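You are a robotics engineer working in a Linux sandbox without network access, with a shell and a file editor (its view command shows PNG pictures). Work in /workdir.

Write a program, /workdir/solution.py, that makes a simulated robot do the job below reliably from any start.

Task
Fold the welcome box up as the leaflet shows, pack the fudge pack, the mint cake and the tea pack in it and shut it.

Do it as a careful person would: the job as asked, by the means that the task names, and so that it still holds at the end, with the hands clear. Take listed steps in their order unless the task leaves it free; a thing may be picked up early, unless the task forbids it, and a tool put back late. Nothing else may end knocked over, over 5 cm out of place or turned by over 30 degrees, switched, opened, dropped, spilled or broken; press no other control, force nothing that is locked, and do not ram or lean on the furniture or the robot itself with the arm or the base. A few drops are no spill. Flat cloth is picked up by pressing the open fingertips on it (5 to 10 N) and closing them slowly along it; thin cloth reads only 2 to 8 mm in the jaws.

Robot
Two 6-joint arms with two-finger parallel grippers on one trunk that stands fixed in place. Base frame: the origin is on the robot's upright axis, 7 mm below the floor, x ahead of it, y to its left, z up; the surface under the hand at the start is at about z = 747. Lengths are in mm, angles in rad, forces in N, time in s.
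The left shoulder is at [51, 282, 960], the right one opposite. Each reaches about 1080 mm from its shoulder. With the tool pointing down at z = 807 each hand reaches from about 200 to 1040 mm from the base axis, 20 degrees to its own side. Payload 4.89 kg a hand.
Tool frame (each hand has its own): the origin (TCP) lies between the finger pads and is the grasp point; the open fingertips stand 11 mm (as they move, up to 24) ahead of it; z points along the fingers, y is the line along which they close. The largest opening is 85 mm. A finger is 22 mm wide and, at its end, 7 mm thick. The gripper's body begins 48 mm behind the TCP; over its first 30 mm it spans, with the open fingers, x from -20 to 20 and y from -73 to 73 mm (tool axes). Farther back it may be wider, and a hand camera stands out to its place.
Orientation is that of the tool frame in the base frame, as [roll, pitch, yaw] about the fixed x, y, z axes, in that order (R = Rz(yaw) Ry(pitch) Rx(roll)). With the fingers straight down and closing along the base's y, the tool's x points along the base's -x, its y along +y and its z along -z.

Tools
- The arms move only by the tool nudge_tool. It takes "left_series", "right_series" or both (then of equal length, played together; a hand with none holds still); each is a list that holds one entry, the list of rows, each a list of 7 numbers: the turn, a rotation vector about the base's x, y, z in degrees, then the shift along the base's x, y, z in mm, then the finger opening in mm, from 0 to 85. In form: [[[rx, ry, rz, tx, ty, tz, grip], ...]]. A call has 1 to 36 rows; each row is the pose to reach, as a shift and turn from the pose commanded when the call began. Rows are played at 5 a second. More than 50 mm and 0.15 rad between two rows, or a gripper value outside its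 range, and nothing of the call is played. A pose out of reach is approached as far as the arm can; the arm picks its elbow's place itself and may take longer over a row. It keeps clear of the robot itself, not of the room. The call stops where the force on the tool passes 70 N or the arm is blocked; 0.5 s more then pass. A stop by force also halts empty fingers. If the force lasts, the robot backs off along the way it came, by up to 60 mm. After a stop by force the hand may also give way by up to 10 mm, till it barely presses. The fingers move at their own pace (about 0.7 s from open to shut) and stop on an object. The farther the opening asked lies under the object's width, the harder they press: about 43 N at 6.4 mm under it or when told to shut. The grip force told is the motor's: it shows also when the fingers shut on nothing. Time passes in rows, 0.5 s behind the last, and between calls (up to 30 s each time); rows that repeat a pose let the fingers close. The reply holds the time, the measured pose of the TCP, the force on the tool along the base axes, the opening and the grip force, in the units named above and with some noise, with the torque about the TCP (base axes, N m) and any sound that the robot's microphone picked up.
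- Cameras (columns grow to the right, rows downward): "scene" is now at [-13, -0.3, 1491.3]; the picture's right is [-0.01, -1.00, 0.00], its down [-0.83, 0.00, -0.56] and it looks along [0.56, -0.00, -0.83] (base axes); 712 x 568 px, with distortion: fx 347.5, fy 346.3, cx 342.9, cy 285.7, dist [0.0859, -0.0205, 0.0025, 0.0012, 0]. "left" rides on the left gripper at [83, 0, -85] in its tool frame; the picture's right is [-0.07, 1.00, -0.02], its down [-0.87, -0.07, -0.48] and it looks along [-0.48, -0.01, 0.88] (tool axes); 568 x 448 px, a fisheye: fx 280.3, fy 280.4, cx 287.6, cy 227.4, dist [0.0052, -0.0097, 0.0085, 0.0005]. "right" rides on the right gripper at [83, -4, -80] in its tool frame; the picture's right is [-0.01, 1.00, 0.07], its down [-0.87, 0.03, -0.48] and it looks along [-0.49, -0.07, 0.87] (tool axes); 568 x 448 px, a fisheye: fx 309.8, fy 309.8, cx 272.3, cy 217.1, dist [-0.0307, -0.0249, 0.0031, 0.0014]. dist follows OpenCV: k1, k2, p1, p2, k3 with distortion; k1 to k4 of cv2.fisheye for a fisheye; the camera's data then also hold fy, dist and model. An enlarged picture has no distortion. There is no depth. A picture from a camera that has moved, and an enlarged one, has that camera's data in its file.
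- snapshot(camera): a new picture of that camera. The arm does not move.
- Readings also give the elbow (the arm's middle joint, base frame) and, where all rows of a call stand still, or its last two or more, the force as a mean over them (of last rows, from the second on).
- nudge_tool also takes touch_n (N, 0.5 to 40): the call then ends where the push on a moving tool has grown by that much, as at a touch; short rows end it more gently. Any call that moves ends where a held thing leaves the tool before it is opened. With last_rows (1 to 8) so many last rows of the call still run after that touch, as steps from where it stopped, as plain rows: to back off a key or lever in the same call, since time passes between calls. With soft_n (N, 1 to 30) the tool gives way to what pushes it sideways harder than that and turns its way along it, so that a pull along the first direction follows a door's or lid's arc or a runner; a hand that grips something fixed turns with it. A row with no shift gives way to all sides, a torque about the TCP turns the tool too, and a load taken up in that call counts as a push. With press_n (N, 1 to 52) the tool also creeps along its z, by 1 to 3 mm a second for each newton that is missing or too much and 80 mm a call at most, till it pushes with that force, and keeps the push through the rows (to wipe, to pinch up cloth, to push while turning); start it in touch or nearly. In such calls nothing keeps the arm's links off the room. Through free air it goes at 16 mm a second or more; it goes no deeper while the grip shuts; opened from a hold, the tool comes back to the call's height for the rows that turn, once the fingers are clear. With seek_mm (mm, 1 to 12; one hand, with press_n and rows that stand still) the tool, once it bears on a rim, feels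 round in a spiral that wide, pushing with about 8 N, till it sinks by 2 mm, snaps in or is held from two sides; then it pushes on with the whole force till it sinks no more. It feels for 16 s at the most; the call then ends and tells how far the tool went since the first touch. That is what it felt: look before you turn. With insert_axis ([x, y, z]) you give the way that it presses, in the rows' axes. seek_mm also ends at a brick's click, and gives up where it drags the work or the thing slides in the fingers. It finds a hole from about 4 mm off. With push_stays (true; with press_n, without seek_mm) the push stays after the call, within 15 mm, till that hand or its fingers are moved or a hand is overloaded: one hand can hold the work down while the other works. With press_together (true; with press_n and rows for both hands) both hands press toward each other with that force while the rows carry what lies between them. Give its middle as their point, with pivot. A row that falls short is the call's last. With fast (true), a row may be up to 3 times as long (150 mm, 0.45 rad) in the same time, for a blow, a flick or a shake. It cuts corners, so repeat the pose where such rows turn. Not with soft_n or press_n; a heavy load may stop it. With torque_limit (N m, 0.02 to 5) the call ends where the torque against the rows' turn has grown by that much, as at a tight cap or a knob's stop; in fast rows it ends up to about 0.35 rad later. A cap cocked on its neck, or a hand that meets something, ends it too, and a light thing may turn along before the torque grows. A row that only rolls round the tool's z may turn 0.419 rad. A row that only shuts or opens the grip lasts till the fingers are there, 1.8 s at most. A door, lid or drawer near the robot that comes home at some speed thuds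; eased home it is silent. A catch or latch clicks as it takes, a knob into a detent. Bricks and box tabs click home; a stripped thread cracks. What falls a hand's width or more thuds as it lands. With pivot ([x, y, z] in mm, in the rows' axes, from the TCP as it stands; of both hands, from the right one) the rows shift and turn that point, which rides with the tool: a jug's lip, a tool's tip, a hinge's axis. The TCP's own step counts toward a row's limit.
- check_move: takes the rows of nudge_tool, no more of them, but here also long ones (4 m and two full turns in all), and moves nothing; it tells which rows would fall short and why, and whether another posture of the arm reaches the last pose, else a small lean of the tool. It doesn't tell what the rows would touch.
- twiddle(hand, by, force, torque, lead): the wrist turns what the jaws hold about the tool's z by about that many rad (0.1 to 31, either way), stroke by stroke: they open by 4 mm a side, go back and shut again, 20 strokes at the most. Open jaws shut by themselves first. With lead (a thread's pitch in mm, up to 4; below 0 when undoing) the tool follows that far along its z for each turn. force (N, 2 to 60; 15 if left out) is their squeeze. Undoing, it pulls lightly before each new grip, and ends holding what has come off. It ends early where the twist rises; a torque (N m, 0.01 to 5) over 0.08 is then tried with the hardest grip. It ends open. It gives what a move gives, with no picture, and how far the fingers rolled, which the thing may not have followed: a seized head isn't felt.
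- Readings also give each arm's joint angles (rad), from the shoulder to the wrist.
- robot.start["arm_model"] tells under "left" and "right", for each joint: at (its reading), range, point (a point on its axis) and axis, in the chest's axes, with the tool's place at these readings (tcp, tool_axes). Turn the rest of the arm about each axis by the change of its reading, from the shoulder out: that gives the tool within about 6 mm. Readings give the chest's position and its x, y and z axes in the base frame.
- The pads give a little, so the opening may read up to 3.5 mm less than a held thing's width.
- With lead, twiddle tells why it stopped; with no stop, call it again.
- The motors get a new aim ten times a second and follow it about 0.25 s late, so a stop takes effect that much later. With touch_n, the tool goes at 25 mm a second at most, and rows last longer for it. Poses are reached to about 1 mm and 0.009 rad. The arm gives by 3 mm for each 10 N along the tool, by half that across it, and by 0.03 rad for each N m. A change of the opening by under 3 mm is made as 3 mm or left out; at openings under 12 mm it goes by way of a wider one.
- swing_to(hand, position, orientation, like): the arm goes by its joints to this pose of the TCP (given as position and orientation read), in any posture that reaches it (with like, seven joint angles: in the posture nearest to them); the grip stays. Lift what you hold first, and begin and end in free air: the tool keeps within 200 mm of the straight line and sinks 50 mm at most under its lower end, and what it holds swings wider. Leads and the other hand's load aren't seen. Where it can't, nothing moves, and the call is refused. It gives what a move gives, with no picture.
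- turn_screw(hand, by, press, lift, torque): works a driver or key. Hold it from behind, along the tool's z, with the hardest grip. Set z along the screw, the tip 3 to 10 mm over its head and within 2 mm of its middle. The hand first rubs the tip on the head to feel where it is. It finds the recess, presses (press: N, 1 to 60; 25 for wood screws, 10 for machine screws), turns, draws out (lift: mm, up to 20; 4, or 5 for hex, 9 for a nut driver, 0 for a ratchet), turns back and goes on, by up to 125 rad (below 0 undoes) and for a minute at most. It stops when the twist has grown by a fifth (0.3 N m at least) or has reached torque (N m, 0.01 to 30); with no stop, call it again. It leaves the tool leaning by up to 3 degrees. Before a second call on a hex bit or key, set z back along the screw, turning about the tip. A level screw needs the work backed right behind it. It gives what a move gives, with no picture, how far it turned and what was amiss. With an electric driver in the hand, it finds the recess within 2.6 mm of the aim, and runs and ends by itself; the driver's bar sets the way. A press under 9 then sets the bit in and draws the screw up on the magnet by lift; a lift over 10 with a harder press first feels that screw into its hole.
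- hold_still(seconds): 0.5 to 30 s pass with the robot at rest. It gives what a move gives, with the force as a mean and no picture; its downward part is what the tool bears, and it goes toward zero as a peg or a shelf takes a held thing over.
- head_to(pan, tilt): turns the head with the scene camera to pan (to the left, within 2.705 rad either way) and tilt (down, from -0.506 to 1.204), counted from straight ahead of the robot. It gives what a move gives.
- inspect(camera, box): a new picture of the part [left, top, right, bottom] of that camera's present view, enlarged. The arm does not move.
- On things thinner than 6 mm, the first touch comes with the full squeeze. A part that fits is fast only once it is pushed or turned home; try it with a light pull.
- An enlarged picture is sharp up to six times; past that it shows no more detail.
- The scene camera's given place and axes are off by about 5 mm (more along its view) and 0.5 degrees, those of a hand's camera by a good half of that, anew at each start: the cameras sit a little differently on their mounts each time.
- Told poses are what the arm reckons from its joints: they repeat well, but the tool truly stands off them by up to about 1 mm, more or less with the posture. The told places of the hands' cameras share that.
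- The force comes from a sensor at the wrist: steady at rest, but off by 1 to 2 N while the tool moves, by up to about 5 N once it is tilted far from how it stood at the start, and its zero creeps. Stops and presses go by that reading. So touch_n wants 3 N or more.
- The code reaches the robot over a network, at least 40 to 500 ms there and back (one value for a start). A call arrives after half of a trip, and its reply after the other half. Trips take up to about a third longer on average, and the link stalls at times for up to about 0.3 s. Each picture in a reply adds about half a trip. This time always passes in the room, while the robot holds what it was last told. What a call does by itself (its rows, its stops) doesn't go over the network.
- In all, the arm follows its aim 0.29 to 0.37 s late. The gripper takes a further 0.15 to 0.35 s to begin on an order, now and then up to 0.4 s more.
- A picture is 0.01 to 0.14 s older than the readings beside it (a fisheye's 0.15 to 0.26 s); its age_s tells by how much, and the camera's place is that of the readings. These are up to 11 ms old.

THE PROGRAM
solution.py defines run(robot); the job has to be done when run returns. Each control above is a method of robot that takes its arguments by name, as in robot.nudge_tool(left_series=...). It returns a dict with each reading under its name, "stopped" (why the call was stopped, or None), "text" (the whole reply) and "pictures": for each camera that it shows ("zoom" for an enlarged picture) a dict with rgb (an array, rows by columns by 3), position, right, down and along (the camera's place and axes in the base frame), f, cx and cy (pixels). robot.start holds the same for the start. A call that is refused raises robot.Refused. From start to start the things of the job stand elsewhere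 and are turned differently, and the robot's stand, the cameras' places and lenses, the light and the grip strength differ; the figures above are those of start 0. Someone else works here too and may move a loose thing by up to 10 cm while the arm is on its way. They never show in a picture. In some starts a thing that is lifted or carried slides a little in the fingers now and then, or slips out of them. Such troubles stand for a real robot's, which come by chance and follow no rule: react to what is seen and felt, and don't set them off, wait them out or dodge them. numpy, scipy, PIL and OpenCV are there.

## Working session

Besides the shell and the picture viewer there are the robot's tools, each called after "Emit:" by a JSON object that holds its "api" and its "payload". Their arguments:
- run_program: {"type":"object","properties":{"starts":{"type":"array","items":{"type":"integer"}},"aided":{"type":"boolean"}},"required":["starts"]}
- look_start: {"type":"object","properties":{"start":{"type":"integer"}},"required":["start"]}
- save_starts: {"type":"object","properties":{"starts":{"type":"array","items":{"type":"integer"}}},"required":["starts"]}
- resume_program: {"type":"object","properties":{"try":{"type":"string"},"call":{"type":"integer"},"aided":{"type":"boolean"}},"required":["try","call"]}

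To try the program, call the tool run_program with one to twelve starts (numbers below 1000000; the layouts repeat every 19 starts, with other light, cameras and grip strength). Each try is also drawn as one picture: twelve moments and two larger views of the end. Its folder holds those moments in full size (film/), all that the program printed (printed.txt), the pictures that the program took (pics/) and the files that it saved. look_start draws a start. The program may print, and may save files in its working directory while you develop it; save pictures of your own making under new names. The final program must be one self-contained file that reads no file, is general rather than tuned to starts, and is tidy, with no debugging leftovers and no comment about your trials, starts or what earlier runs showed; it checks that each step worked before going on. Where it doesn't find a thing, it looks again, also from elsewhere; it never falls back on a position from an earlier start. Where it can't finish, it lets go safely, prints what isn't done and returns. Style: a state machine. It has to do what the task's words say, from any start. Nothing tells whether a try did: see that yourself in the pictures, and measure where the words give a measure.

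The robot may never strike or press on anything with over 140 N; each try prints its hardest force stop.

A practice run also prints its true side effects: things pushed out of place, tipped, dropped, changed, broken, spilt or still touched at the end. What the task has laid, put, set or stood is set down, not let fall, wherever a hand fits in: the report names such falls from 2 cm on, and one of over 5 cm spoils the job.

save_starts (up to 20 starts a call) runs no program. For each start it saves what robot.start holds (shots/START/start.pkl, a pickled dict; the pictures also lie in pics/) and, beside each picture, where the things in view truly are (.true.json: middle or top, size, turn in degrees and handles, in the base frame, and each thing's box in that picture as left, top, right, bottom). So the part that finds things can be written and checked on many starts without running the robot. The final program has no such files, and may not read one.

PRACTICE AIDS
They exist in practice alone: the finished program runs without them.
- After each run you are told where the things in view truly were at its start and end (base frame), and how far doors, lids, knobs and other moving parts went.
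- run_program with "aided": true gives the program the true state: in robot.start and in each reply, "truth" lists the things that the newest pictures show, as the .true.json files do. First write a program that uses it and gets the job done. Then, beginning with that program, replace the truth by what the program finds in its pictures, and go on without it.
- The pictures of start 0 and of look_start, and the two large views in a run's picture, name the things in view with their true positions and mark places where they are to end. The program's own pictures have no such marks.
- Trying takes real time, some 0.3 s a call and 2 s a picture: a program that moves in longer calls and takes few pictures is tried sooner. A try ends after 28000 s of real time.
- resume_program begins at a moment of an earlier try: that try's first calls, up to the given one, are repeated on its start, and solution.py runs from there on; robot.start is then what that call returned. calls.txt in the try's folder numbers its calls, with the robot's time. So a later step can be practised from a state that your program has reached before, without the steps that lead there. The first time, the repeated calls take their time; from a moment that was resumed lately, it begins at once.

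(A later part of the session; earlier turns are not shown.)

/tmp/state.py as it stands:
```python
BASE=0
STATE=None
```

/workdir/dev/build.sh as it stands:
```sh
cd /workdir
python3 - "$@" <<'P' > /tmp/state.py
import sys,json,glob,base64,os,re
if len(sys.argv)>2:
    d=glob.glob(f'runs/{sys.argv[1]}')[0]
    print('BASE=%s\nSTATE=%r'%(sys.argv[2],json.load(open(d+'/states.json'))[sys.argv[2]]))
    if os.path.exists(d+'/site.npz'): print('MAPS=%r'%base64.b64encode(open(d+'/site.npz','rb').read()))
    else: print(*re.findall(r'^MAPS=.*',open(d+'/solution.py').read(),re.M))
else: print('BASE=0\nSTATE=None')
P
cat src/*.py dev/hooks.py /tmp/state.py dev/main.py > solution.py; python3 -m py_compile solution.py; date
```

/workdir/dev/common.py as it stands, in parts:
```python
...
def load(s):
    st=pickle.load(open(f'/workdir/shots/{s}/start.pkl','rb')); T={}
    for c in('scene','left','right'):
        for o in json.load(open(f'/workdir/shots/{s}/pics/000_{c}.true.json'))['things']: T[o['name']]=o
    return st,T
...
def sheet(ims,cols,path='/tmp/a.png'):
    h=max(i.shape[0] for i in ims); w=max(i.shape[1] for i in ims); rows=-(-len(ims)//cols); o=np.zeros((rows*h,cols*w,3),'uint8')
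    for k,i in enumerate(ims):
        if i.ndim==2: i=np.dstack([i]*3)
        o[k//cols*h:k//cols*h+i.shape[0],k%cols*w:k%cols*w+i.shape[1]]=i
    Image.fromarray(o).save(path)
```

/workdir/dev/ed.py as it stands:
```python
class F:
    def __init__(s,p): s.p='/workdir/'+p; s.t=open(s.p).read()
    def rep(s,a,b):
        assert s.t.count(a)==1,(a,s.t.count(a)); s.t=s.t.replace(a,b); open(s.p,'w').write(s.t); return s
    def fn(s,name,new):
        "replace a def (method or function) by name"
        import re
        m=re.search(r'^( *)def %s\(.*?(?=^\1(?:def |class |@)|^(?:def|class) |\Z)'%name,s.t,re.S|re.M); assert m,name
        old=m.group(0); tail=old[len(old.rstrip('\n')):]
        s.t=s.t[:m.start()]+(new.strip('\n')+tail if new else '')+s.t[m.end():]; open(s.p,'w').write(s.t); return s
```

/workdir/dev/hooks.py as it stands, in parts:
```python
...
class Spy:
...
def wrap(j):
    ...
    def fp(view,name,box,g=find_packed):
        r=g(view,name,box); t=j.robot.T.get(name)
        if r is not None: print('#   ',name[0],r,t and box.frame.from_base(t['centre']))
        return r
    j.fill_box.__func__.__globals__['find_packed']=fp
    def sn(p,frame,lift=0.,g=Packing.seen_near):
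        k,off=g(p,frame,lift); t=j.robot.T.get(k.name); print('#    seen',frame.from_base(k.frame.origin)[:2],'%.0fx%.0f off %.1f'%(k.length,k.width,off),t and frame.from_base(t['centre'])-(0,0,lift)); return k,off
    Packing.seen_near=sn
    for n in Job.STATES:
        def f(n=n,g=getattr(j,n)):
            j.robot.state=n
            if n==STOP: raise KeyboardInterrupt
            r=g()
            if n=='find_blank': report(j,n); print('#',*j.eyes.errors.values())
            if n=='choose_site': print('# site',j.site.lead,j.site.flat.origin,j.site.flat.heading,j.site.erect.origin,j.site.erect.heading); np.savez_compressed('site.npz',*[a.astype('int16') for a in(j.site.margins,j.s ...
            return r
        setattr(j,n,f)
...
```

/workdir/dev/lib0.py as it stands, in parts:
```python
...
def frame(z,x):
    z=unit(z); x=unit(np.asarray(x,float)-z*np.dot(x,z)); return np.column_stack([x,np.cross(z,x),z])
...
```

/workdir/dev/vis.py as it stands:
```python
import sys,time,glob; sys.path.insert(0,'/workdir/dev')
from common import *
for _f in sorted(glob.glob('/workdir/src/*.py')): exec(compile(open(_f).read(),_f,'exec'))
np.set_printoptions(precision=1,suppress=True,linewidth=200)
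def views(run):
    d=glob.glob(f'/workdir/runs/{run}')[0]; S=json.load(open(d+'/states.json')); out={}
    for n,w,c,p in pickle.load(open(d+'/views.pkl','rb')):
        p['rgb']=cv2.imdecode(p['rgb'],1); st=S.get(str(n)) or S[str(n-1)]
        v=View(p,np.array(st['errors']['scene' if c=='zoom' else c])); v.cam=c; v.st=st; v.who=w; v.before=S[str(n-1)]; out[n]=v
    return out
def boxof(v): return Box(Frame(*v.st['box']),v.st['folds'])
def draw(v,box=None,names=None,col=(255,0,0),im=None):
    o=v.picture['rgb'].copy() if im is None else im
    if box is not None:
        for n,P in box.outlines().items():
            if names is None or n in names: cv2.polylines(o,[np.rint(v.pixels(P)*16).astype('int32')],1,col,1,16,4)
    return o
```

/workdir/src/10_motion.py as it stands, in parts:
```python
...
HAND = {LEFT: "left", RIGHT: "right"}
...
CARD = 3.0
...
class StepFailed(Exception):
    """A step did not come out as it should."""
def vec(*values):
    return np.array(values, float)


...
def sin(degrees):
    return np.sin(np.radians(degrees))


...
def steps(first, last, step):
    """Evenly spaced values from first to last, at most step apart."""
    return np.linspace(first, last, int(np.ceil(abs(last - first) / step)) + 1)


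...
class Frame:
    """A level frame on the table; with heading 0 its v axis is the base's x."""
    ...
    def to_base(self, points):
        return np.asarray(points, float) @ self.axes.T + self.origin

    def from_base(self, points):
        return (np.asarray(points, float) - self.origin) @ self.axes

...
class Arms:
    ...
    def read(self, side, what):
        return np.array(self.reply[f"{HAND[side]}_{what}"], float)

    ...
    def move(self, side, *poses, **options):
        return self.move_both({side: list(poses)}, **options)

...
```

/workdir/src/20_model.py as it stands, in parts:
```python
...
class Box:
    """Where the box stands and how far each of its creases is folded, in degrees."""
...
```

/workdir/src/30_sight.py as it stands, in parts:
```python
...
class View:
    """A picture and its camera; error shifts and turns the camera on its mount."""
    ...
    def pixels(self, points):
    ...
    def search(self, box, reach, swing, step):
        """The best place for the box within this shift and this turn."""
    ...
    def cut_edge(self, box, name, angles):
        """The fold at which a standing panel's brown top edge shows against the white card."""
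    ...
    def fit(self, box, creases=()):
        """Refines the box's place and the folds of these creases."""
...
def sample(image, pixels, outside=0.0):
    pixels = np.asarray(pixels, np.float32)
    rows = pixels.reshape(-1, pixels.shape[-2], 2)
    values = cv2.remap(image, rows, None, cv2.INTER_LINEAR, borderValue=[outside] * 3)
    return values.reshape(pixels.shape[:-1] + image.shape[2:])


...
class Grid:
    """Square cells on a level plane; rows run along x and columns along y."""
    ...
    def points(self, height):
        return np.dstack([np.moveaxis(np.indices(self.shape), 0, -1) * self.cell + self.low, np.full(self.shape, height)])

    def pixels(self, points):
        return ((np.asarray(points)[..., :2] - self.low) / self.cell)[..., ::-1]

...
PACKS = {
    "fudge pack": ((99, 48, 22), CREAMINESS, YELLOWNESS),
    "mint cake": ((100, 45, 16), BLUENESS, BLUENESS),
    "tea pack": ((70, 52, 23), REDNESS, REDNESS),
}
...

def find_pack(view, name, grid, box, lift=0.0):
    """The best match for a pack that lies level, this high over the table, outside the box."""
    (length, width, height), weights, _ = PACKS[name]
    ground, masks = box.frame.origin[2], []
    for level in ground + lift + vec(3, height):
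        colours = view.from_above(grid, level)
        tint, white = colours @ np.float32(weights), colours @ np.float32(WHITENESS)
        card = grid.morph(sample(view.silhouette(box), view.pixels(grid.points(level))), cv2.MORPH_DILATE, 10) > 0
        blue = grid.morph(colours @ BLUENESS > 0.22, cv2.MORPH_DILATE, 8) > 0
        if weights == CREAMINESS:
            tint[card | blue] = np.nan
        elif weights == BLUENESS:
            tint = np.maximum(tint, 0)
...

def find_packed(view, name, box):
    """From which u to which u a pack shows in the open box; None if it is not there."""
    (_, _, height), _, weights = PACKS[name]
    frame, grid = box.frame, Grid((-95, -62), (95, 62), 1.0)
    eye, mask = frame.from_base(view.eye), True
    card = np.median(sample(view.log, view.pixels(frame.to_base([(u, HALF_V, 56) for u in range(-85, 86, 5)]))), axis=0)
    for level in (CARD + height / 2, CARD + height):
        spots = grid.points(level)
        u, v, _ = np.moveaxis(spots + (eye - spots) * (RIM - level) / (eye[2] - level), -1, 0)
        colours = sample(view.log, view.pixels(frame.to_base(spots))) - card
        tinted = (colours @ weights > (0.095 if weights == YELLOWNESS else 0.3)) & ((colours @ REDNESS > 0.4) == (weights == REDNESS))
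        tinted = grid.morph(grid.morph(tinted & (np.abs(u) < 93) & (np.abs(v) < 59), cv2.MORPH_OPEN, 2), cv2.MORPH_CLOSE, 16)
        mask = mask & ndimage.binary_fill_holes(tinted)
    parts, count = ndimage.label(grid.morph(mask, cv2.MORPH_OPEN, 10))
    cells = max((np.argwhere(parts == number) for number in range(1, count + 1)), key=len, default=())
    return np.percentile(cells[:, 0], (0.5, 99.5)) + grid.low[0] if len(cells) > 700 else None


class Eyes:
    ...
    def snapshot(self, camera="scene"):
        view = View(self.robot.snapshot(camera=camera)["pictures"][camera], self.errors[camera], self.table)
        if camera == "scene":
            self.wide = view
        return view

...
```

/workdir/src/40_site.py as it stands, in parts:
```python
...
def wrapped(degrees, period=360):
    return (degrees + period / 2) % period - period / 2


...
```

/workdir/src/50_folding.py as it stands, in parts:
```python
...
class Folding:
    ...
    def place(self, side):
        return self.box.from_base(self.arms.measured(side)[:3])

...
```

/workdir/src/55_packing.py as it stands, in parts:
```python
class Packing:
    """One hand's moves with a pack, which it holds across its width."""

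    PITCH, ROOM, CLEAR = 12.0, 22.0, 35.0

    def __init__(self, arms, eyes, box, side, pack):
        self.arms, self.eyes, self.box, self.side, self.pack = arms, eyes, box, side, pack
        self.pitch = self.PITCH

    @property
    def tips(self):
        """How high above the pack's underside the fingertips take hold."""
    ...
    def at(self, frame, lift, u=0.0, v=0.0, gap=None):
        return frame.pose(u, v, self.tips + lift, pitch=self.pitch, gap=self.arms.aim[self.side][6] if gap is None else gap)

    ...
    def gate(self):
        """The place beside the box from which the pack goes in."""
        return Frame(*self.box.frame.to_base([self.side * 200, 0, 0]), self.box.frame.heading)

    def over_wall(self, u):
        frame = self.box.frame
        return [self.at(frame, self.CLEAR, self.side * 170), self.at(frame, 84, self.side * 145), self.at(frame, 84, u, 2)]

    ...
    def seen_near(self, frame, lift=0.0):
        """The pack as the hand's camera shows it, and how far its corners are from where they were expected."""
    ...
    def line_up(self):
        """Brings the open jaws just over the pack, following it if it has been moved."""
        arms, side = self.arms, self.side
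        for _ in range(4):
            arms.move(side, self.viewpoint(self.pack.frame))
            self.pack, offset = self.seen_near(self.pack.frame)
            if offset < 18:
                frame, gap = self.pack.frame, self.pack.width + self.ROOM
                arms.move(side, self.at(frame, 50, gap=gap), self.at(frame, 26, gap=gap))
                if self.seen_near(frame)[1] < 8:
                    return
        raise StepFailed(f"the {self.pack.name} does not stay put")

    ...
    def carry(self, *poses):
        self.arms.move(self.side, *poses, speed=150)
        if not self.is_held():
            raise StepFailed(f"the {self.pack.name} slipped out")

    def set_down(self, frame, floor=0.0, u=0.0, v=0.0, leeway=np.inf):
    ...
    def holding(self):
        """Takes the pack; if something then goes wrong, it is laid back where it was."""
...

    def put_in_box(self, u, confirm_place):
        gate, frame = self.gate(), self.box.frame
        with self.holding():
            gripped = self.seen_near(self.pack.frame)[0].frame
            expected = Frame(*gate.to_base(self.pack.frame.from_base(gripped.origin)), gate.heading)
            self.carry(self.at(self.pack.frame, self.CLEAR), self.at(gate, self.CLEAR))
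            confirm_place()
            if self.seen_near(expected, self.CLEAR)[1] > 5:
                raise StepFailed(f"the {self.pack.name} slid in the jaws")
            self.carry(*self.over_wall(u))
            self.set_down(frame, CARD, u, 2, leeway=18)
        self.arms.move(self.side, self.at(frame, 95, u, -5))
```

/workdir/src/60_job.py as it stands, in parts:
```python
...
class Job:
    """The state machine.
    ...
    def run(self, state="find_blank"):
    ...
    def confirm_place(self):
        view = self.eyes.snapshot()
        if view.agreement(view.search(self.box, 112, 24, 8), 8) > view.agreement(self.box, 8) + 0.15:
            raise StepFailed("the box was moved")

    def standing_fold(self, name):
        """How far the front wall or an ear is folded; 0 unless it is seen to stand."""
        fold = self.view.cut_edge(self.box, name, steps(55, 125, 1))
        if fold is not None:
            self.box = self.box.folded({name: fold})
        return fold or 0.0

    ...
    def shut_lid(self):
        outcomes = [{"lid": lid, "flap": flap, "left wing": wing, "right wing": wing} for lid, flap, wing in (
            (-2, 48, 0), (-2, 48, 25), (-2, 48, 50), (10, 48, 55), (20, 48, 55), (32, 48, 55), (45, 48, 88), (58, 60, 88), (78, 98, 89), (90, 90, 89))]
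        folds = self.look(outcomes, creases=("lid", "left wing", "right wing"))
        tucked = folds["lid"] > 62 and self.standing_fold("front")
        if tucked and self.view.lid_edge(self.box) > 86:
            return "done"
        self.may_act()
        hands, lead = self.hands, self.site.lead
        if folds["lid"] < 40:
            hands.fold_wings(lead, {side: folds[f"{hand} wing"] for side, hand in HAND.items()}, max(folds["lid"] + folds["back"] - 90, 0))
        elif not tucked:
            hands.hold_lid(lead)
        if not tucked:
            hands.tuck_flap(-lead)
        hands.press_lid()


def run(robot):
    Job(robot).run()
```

```bash
cd /workdir && python3 - <<'P'
exec(open('dev/ed.py').read())
f=F('src/60_job.py')
f.rep('''        tucked = folds["lid"] > 62 and self.standing_fold("front")
''','''        front_edge = self.view.cut_edge(self.box, "front", steps(55, 125, 1)) or 0
        tucked = folds["lid"] > 62 and front_edge > 82
''')
f.rep('''(10, 48, 55), (20, 48, 55), (32, 48, 55), (45, 48, 88),''','''(10, 48, 55), (10, 48, 80), (20, 48, 55), (20, 48, 80), (32, 48, 55),
            (32, 48, 85), (45, 48, 88),''')
P
cat > dev/main.py <<'P'
ORACLE=False
def main(j): j.run(STATE['state'] if STATE else 'find_blank')
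P
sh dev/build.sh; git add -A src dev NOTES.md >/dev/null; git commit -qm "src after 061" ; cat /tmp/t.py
```

```text
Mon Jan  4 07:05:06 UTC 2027
exec(open('/workdir/dev/vis.py').read())
ims=[]
for s in range(int(sys.argv[1]),int(sys.argv[2])):
    st,T=load(s); v=View(st['pictures']['scene']); b=T['welcome box']; z=b['foot_top_z'][0]
    box=v.search(Box(Frame(540,0,z,0)),300,180,14); box=v.fit(v.search(box,16,6,5))
    packs={n:find_pack(v,n,Grid((200,-640),(1050,640),2.5),box) for n in PACKS}; t2=time.time(); ps=[p for p in packs.values() if p]
    tb=Table(v,box,ps); S=Site(tb,box.frame,ps); sp=lambda f:np.array([[*f.origin[:2],f.heading]])
    off=(box.frame.origin-b['centre'])[:2]
    print(s,*['--' if p is None else '%.0f'%np.linalg.norm(p.frame.origin[:2]-T[n]['centre'][:2]-off) for n,p in packs.items()],S.lead,sp(S.flat)[0].astype(int),S.room_flat(sp(S.flat),S.lead),sp(S.erect)[0].astype(int),S.room_erect(sp(S.erect),S.lead))
    o=np.nan_to_num(np.exp(v.from_above(TABLE_GRID,z))-10).clip(0,255).astype('uint8')
    def draw(P,c): cv2.polylines(o,[TABLE_GRID.pixels(P).astype('int32')],1,c)
    for P in Box(S.flat).outlines().values(): draw(P,(255,0,255))
    draw(Box(S.erect).outlines()['floor'],(0,0,255))
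    for p in ps:
        if S.is_in_the_way(p):
            a=p.frame.origin; p.frame=S.place_aside(p,1 if S.erect.from_base(a)[0]>0 else -1,[q for q in ps if q is not p]); draw(p.outline(),(255,255,0)); draw([a,p.frame.origin],(255,255,0))
    o[np.abs(tb.insets)<5]=(0,255,0); o[np.abs(tb.clearances)<5]=(255,0,0); o=o[::-1,::-1].copy(); cv2.putText(o,str(s),(5,20),0,.6,(255,255,0),2); ims.append(o)
sheet([cv2.resize(i,None,fx=.6,fy=.6,interpolation=3) for i in ims],8)bash: git: command not found
bash: git: command not found
```

```bash
cd /workdir && mkdir -p bak && cp -r src bak/src_062 && cat > /tmp/t2.py <<'P'
exec(open('/workdir/dev/vis.py').read())
for s in range(int(sys.argv[1]),int(sys.argv[2])):
    st,T=load(s); v=View(st['pictures']['scene']); b=T['welcome box']; z=b['foot_top_z'][0]
    box=Box(Frame(*b['centre'][:2],z,b['yaw']+90)); box=v.fit(v.search(box,16,6,5))
    packs={n:find_pack(v,n,Grid((190, -680), (1100, 680),2.5),box) for n in PACKS}
    off=(box.frame.origin-b['centre'])[:2]
    print(s,*['--' if p is None else '%.0f'%np.linalg.norm(p.frame.origin[:2]-T[n]['centre'][:2]-off) if n in T else '??' for n,p in packs.items()],[n[0] for n in PACKS if n not in T],end=' | ')
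P
python3 /tmp/t2.py 0 19 & python3 /tmp/t2.py 19 38 > /tmp/o2; wait; echo; cat /tmp/o2
cat > /tmp/t3.py <<'P'
exec(open('/workdir/dev/vis.py').read())
for d in sorted(glob.glob('/workdir/runs/061*')):
    r=d.split('/')[-1]; V=views(r)
    for n,v in V.items():
        if v.cam in('left','right') and v.who!='find_blank':
            st=v.before; side=-1 if v.cam=='left' else 1; aim=np.array(st['aim'][str(side)]); T=v.st['T']
            name=min(PACKS,key=lambda k:np.linalg.norm(np.array(T[k]['centre'][:2])-aim[:2])); t=T[name]
            p=find_pack(v,name,Grid(np.array(t['centre'][:2])-190,np.array(t['centre'][:2])+190,1.25),boxof(v))
            print(r,n,name,p and (p.frame.from_base(t['centre'])[:2],round(wrapped(t['yaw']-p.frame.heading,90),1),round(p.length),round(p.width)),np.round(t.get('size')))
P
python3 /tmp/t3.py
```

```text
0 11 4 0 [] | 1 7 3 2 [] | 2 277 3 3 [] | 3 5 4 6 [] | 4 3 2 498 [] | 5 4 4 3 [] | 6 7 3 1 [] | 7 10 5 2 [] | 8 5 6 8 [] | 9 655 3 6 [] | 10 2 1 3 [] | 11 3 15 6 [] | 12 2 4 3 [] | 13 14 6 3 [] | 14 4 2 3 [] | 15 7 3 2 [] | 16 6 3 6 [] | 17 -- 8 6 [] | 18 13 4 1 [] | 
19 6 2 4 [] | 20 6 3 3 [] | 21 11 8 5 [] | 22 7 7 6 [] | 23 6 4 5 [] | 24 7 2 5 [] | 25 20 2 5 [] | 26 11 5 4 [] | 27 6 3 4 [] | 28 3 4 5 [] | 29 1 6 3 [] | 30 12 7 3 [] | 31 6 2 1 [] | 32 11 6 3 [] | 33 15 16 9 [] | 34 5 5 3 [] | 35 6 2 3 [] | 36 15 4 2 [] | 37 6 4 5 [] | 061_start1 24 mint cake (array([-0.3, -0.5]), -0.2, 108, 49) [108.  49.  17.]
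061_start1 37 tea pack (array([-0.2, -1.1]), -0.2, 71, 53) [76. 56. 25.]
061_start1 244 fudge pack (array([-0.1, -1.3]), 0.1, 98, 48) [98. 47. 21.]
061_start1 250 fudge pack None [98. 47. 21.]
061_start1 252 fudge pack None [98. 47. 21.]
061_start1 254 fudge pack None [98. 47. 21.]
061_start1 278 mint cake (array([-0. , -0.6]), 0.0, 107, 48) [108.  49.  17.]
061_start1 283 mint cake None [108.  49.  17.]
061_start1 285 mint cake None [108.  49.  17.]
061_start1 287 mint cake None [108.  49.  17.]
061_start1 311 tea pack (array([ 1.2, -0.6]), -1.0, 72, 53) [76. 56. 25.]
061_start1 326 tea pack (array([ 0.2, -1.4]), -0.2, 72, 54) [76. 56. 25.]
061_start1 331 tea pack (array([0.3, 0.2]), 0.4, 77, 52) [76. 56. 25.]
061_start1 333 tea pack None [76. 56. 25.]
061_start1 335 tea pack None [76. 56. 25.]
061_start10 28 mint cake (array([-0. , -1.2]), 0.4, 105, 48) [105.  47.  15.]
061_start10 37 mint cake (array([-0.2, -1.1]), 0.3, 105, 48) [105.  47.  15.]
061_start10 46 mint cake (array([-0.2, -1.1]), 0.4, 105, 48) [105.  47.  15.]
061_start10 55 mint cake (array([-0.2, -1.1]), 0.4, 105, 48) [105.  47.  15.]
061_start10 64 mint cake (array([-0.4, -1.3]), 0.4, 105, 48) [105.  47.  15.]
061_start10 73 mint cake (array([-0.5, -0.9]), 0.5, 105, 48) [105.  47.  15.]
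061_start10 82 mint cake (array([-0.4, -1.1]), 0.4, 104, 48) [105.  47.  15.]
061_start2 24 mint cake (array([ 0.1, -1.4]), -0.5, 108, 49) [107.  48.  17.]
061_start2 37 tea pack (array([ 0.7, -0.1]), 0.1, 66, 49) [70. 52. 24.]
061_start2 231 fudge pack (array([ 0.3, -0.6]), -0.4, 101, 49) [102.  49.  22.]
061_start2 237 fudge pack None [102.  49.  22.]
061_start2 239 fudge pack None [102.  49.  22.]
061_start2 241 fudge pack None [102.  49.  22.]
061_start2 261 mint cake (array([0.9, 0.1]), 0.3, 108, 49) [107.  48.  17.]
061_start2 266 mint cake (array([ 1.9, -0.4]), 0.8, 108, 46) [107.  48.  17.]
061_start2 268 mint cake None [107.  48.  17.]
061_start2 270 mint cake None [107.  48.  17.]
061_start2 290 tea pack (array([ 0.5, -0.1]), 1.5, 67, 49) [70. 52. 24.]
061_start2 295 tea pack (array([ 1. , -1.8]), 0.1, 71, 48) [70. 52. 24.]
061_start2 297 tea pack None [70. 52. 24.]
061_start2 299 tea pack None [70. 52. 24.]
061_start3 24 tea pack (array([-0.6, -1.1]), -0.3, 70, 52) [74. 55. 25.]
061_start3 36 fudge pack (array([-0., -2.]), -0.4, 99, 48) [100.  48.  21.]
061_start3 215 fudge pack (array([ 0.2, -2. ]), -0.0, 99, 48) [100.  48.  21.]
061_start3 220 fudge pack None [100.  48.  21.]
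061_start3 222 fudge pack None [100.  48.  21.]
061_start3 224 fudge pack None [100.  48.  21.]
061_start3 244 mint cake (array([ 0.3, -2.8]), 0.6, 93, 41) [94. 43. 15.]
061_start3 248 mint cake (array([ 3.6, -2.2]), -0.4, 93, 45) [94. 43. 15.]
061_start3 250 mint cake None [94. 43. 15.]
061_start3 252 mint cake None [94. 43. 15.]
061_start3 272 tea pack (array([-0.2, -1.7]), -0.8, 73, 54) [74. 55. 25.]
061_start3 276 tea pack (array([ 2.2, -3. ]), -4.1, 80, 52) [74. 55. 25.]
061_start3 278 tea pack None [74. 55. 25.]
061_start3 280 tea pack None [74. 55. 25.]
061_start5 24 tea pack (array([-1.2, -0. ]), 1.0, 68, 50) [73. 54. 24.]
061_start5 226 fudge pack (array([ 0.4, -0.3]), 0.1, 94, 46) [94. 45. 21.]
061_start5 232 fudge pack None [94. 45. 21.]
061_start5 239 fudge pack (array([ 0.7, -0.2]), 0.4, 94, 45) [94. 45. 21.]
061_start5 244 fudge pack None [94. 45. 21.]
061_start5 246 fudge pack None [94. 45. 21.]
061_start5 248 fudge pack None [94. 45. 21.]
061_start5 272 mint cake (array([ 0.7, -0.3]), -0.5, 95, 43) [95. 43. 16.]
061_start5 276 mint cake (array([-0.1, -2.6]), 0.1, 92, 41) [95. 43. 16.]
061_start5 278 mint cake None [95. 43. 16.]
061_start5 280 mint cake None [95. 43. 16.]
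061_start5 300 tea pack (array([ 0.1, -1.4]), 0.5, 69, 50) [73. 54. 24.]
061_start5 304 tea pack (array([-1.4, -0.4]), 0.3, 73, 50) [73. 54. 24.]
061_start5 306 tea pack None [73. 54. 24.]
061_start5 308 tea pack None [73. 54. 24.]
061_start6 24 tea pack (array([ 2.3, -2.1]), 0.0, 70, 51) [69. 51. 25.]
061_start6 207 fudge pack (array([ 0.9, -1.7]), -0.4, 100, 49) [99. 47. 24.]
061_start6 212 fudge pack None [99. 47. 24.]
061_start6 214 fudge pack None [99. 47. 24.]
061_start6 216 fudge pack None [99. 47. 24.]
061_start6 236 mint cake (array([ 1.6, -1.5]), 0.1, 103, 47) [102.  46.  17.]
061_start6 240 mint cake (array([ 6.5, -2.6]), 0.6, 104, 52) [102.  46.  17.]
061_start6 242 mint cake None [102.  46.  17.]
061_start6 244 mint cake None [102.  46.  17.]
061_start6 264 tea pack (array([ 2.2, -1.3]), -0.3, 67, 49) [69. 51. 25.]
061_start6 266 tea pack (array([ 1.2, -1.8]), 0.4, 67, 48) [69. 51. 25.]
061_start6 270 tea pack (array([ 1.8, -2.4]), 0.4, 72, 47) [69. 51. 25.]
061_start6 272 tea pack None [69. 51. 25.]
061_start6 274 tea pack None [69. 51. 25.]
```

```bash
cd /workdir && cat > /tmp/t3.py <<'P'
exec(open('/workdir/dev/vis.py').read())
ims=[]
for d in sorted(glob.glob('/workdir/runs/061*')):
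    r=d.split('/')[-1]; V=views(r)
    for n,v in V.items():
        if v.cam in('left','right') and v.who!='find_blank':
            st=v.before; side=-1 if v.cam=='left' else 1; aim=np.array(st['aim'][str(side)]); T=v.st['T']
            name=min(PACKS,key=lambda k:np.linalg.norm(np.array(T[k]['centre'][:2])-aim[:2])); t=T[name]; b=boxof(v)
            lift=t['centre'][2]-t['size'][2]/2-b.frame.origin[2]; u=b.frame.from_base(t['centre'])[0]
            if lift<2 or abs(u)<100: continue
            p=find_pack(v,name,Grid(np.array(t['centre'][:2])-190,np.array(t['centre'][:2])+190,1.25),b,lift)
            print(r,n,name,round(lift),round(u),p and (p.frame.from_base(t['centre'])[:2],round(wrapped(t['yaw']-p.frame.heading,90),1),round(p.length),round(p.width)),np.round(t.get('size')))
            ims.append(cv2.resize(v.picture['rgb'],None,fx=.5,fy=.5,interpolation=3))
sheet(ims,6)
P
python3 /tmp/t3.py
```

```text
061_start1 252 fudge pack 36 -250 None [98. 47. 21.]
061_start1 283 mint cake 2 382 None [108.  49.  17.]
061_start1 285 mint cake 38 250 None [108.  49.  17.]
061_start1 333 tea pack 36 250 (array([ 1.2, -0. ]), 0.0, 78, 51) [76. 56. 25.]
061_start2 239 fudge pack 36 -250 None [102.  49.  22.]
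061_start2 268 mint cake 36 249 None [107.  48.  17.]
061_start2 295 tea pack 2 351 (array([0.8, 0.7]), 0.1, 69, 47) [70. 52. 24.]
061_start2 297 tea pack 37 248 (array([4.6, 1.1]), 0.5, 71, 56) [70. 52. 24.]
061_start3 222 fudge pack 36 250 None [100.  48.  21.]
061_start3 250 mint cake 36 -249 (array([-0.3, -1.6]), -0.7, 95, 42) [94. 43. 15.]
061_start3 278 tea pack 35 249 (array([-0.6,  0.4]), -0.4, 75, 51) [74. 55. 25.]
061_start5 246 fudge pack 37 250 None [94. 45. 21.]
061_start5 278 mint cake 37 250 (array([0.2, 1.4]), 0.5, 94, 41) [95. 43. 16.]
061_start5 306 tea pack 36 -250 (array([-3.2,  1.4]), 0.7, 73, 53) [73. 54. 24.]
061_start6 214 fudge pack 35 -250 None [99. 47. 24.]
061_start6 242 mint cake 36 250 (array([ 6.6, -1.4]), 1.1, 105, 53) [102.  46.  17.]
061_start6 272 tea pack 35 250 (array([ 4. , -1.6]), -0.6, 73, 54) [69. 51. 25.]
```

View /tmp/a.png

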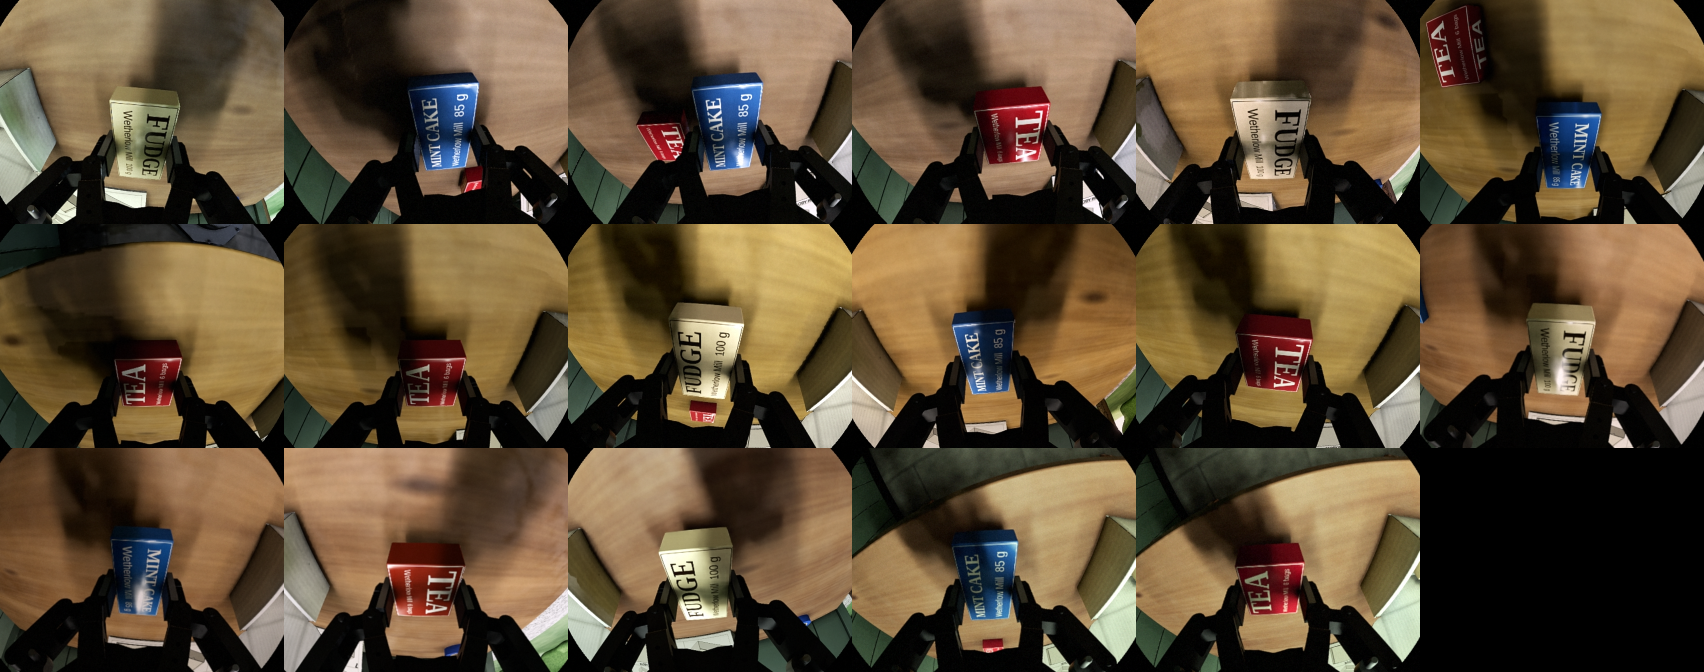

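```bash
cd /workdir && cat > /tmp/t3.py <<'P'
exec(open('/workdir/dev/vis.py').read())
ims=[]
def top_print(view,name,frame,lift=0.):
    spots=frame.to_base(Grid((-32,-48),(32,48),1.0).points(lift+PACKS[name][0][2]))
    light=sample(view.log.mean(axis=2),view.pixels(spots))
    return np.clip(cv2.GaussianBlur(light,(0,0),1)-cv2.GaussianBlur(light,(0,0),3),-.15,.15)
def match(a,b):
    s=cv2.matchTemplate(b,a[16:-16,20:-20],cv2.TM_CCOEFF_NORMED); return round(float(s.max()),2),np.array(np.unravel_index(s.argmax(),s.shape))-(16,20)
for d in sorted(glob.glob('/workdir/runs/061*')):
    r=d.split('/')[-1]; V=views(r); ref=None; out=[]
    for n,v in V.items():
        if v.cam in('left','right') and v.who!='find_blank':
            st=v.before; side=-1 if v.cam=='left' else 1; aim=np.array(st['aim'][str(side)]); T=v.st['T']
            name=min(PACKS,key=lambda k:np.linalg.norm(np.array(T[k]['centre'][:2])-aim[:2])); t=T[name]; b=boxof(v)
            lift=t['centre'][2]-t['size'][2]/2-b.frame.origin[2]; h=aim[2]-b.frame.origin[2]
            if h>90 and lift<5:
                p=find_pack(v,name,Grid(np.array(t['centre'][:2])-190,np.array(t['centre'][:2])+190,1.25),b)
                fr=Frame(*p.frame.origin,aim[5]+wrapped(p.frame.heading-aim[5],180)); ref=top_print(v,name,fr); out.append(f'\n  {n} {name[0]}')
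                out.append('null%.2f'%max(match(ref,top_print(v,name,Frame(*fr.origin+vec(*o,0),fr.heading)))[0] for o in((40,0),(0,40),(-40,10),(30,-30),(70,0))))
            else:
                tips=(9.7 if name[0]=='t' else 4.2)+2.3
                cur=top_print(v,name,Frame(*aim[:2],b.frame.origin[2],aim[5]),h-tips); out.append('%d:%s%s'%(h-tips,*match(ref,cur)))
    print(r,*out)
P
python3 /tmp/t3.py
```

```text
061_start1 
  24 m null0.41 
  37 t null0.37 
  244 f null0.34 0:0.93[ 0 -1] 35:0.83[ 0 -1] 74:0.72[ 0 -5] 
  278 m null0.37 0:0.87[0 3] 35:0.81[-1  4] 74:0.86[0 3] 
  311 t null0.48 
  326 t null0.47 0:0.9[0 2] 35:0.85[-1  1] 74:0.89[0 3]
061_start10 
  28 m null0.36 
  37 m null0.34 
  46 m null0.36 
  55 m null0.35 
  64 m null0.36 
  73 m null0.35 
  82 m null0.34
061_start2 
  24 m null0.39 
  37 t null0.31 
  231 f null0.42 0:0.86[-1  2] 35:0.87[-1  1] 74:0.85[-1  1] 
  261 m null0.44 0:0.77[0 1] 35:0.88[-1  1] 74:0.87[-1  2] 
  290 t null0.37 0:0.88[-2  1] 35:0.88[-2  1] 74:0.91[-1  1]
061_start3 
  24 t null0.38 
  36 f null0.42 
  215 f null0.32 0:0.84[ 0 -2] 35:0.89[ 0 -1] 74:0.89[-1 -2] 
  244 m null0.52 0:0.88[0 0] 35:0.9[0 0] 74:0.82[-1  0] 
  272 t null0.39 0:0.85[0 2] 35:0.88[0 0] 74:0.92[0 0]
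061_start5 
  24 t null0.32 
  226 f null0.34 0:0.83[1 0] 
  239 f null0.47 0:0.75[ 0 -2] 35:0.6[-1 -2] 74:0.73[ 0 -2] 
  272 m null0.47 0:0.89[0 0] 35:0.57[1 0] 74:0.75[ 0 -6] 
  300 t null0.38 0:0.92[1 2] 35:0.95[1 2] 74:0.93[1 2]
061_start6 
  24 t null0.35 
  207 f null0.53 0:0.69[-1  3] 35:0.71[-1  3] 74:0.7[-1  3] 
  236 m null0.40 0:0.85[-1  0] 35:0.84[-1  1] 74:0.89[-1  2] 
  264 t null0.32 
  266 t null0.31 0:0.9[-1  2] 35:0.89[-1  1] 74:0.87[-2  2]
```

```bash
cd /workdir && python3 - <<'P'
exec(open('dev/ed.py').read())
f=F('src/30_sight.py')
f.rep('''def find_pack(view, name, grid, box, lift=0.0):
    """The best match for a pack that lies level, this high over the table, outside the box."""''','''def find_pack(view, name, grid, box):
    """The best match for a pack that lies on the table, outside the box."""''')
f.rep("ground + lift + vec(3, height)","ground + vec(3, height)")
f.rep('''def find_packed(''','''def top_print(view, name, frame, lift=0.0):
    """The print on the top of a pack that lies at this frame, this high over the table."""
    spots = frame.to_base(Grid((-32, -48), (32, 48), 1.0).points(lift + PACKS[name][0][2]))
    light = sample(view.log.mean(axis=2), view.pixels(spots))
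    return np.clip(cv2.GaussianBlur(light, (0, 0), 1) - cv2.GaussianBlur(light, (0, 0), 3), -0.15, 0.15)


def print_shift(before, after):
    """How many mm a print has moved between two looks at it."""
    scores = cv2.matchTemplate(after, before[16:-16, 20:-20], cv2.TM_CCOEFF_NORMED)
    return np.linalg.norm(np.unravel_index(scores.argmax(), scores.shape) - vec(16, 20)) if scores.max() > 0.35 else np.inf


def find_packed(''')
f=F('src/55_packing.py')
f.rep("        self.pitch = self.PITCH\n","        self.pitch, self.top = self.PITCH, None\n")
f.fn('seen_near','''
    def locate(self):
        """Finds the pack with the hand's camera; returns how far its corners are from where they were expected."""
        view, name, expected = self.eyes.snapshot(HAND[self.side]), self.pack.name, self.pack.frame
        pack = find_pack(view, name, Grid(expected.origin[:2] - 190, expected.origin[:2] + 190, 1.25), self.box)
        if pack is None:
            raise StepFailed(f"the {name} is not where it should be")
        turned = wrapped(pack.frame.heading - expected.heading, 180)
        pack.frame = Frame(*pack.frame.origin, expected.heading + turned)
        self.pack, self.top = pack, top_print(view, name, pack.frame)
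        return np.hypot(np.linalg.norm(pack.frame.origin - expected.origin), 50 * sin(turned))

    def offset_from(self, frame, lift=0.0):
        """How far the hand's camera shows the pack to be from this place."""
        return print_shift(self.top, top_print(self.eyes.snapshot(HAND[self.side]), self.pack.name, frame, lift))
''')
f.rep('''            self.pack, offset = self.seen_near(self.pack.frame)
            if offset < 18:''','''            if self.locate() < 18:''')
f.rep("if self.seen_near(frame)[1] < 8:","if self.offset_from(frame) < 6:")
f.fn('put_in_box','''
    def put_in_box(self, u, confirm_place):
        frame = self.box.frame
        with self.holding():
            self.carry(self.at(self.pack.frame, self.CLEAR), self.at(self.gate(), self.CLEAR))
            confirm_place()
            self.carry(*self.over_wall(u))
            if self.offset_from(Frame(*frame.to_base([u, 2, 0]), frame.heading), self.HIGH) > 10:
                raise StepFailed(f"the {self.pack.name} slid in the jaws")
            self.set_down(frame, CARD, u, 2, leeway=18)
        self.arms.move(self.side, self.at(frame, 95, u, -5))
''')
f.rep("PITCH, ROOM, CLEAR = 12.0, 22.0, 35.0","PITCH, ROOM, CLEAR, HIGH = 12.0, 22.0, 35.0, 84.0")
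f.rep("self.at(frame, 84, self.side * 145), self.at(frame, 84, u, 2)]","self.at(frame, self.HIGH, self.side * 145), self.at(frame, self.HIGH, u, 2)]")
f=F('dev/hooks.py')
a=f.t.index("    def sn(p,"); b=f.t.index("    for n in Job.STATES:")
f.rep(f.t[a:b],'''    def lo(p,g=Packing.locate):
        off=g(p); k=p.pack; t=j.robot.T.get(k.name); print('#    seen %s %.0fx%.0f off %.1f'%(k.name[0],k.length,k.width,off),t and k.frame.from_base(t['centre'])); return off
    def of(p,frame,lift=0.,g=Packing.offset_from):
        off=g(p,frame,lift); t=j.robot.T.get(p.pack.name); print('#    print %.1f'%off,t and (frame.from_base(t['centre'])-(0,0,lift+t['size'][2]/2)),t and t['tilt']); return off
    Packing.locate,Packing.offset_from=lo,of
''')
P
sh dev/build.sh
```

```text
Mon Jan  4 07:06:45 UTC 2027
```

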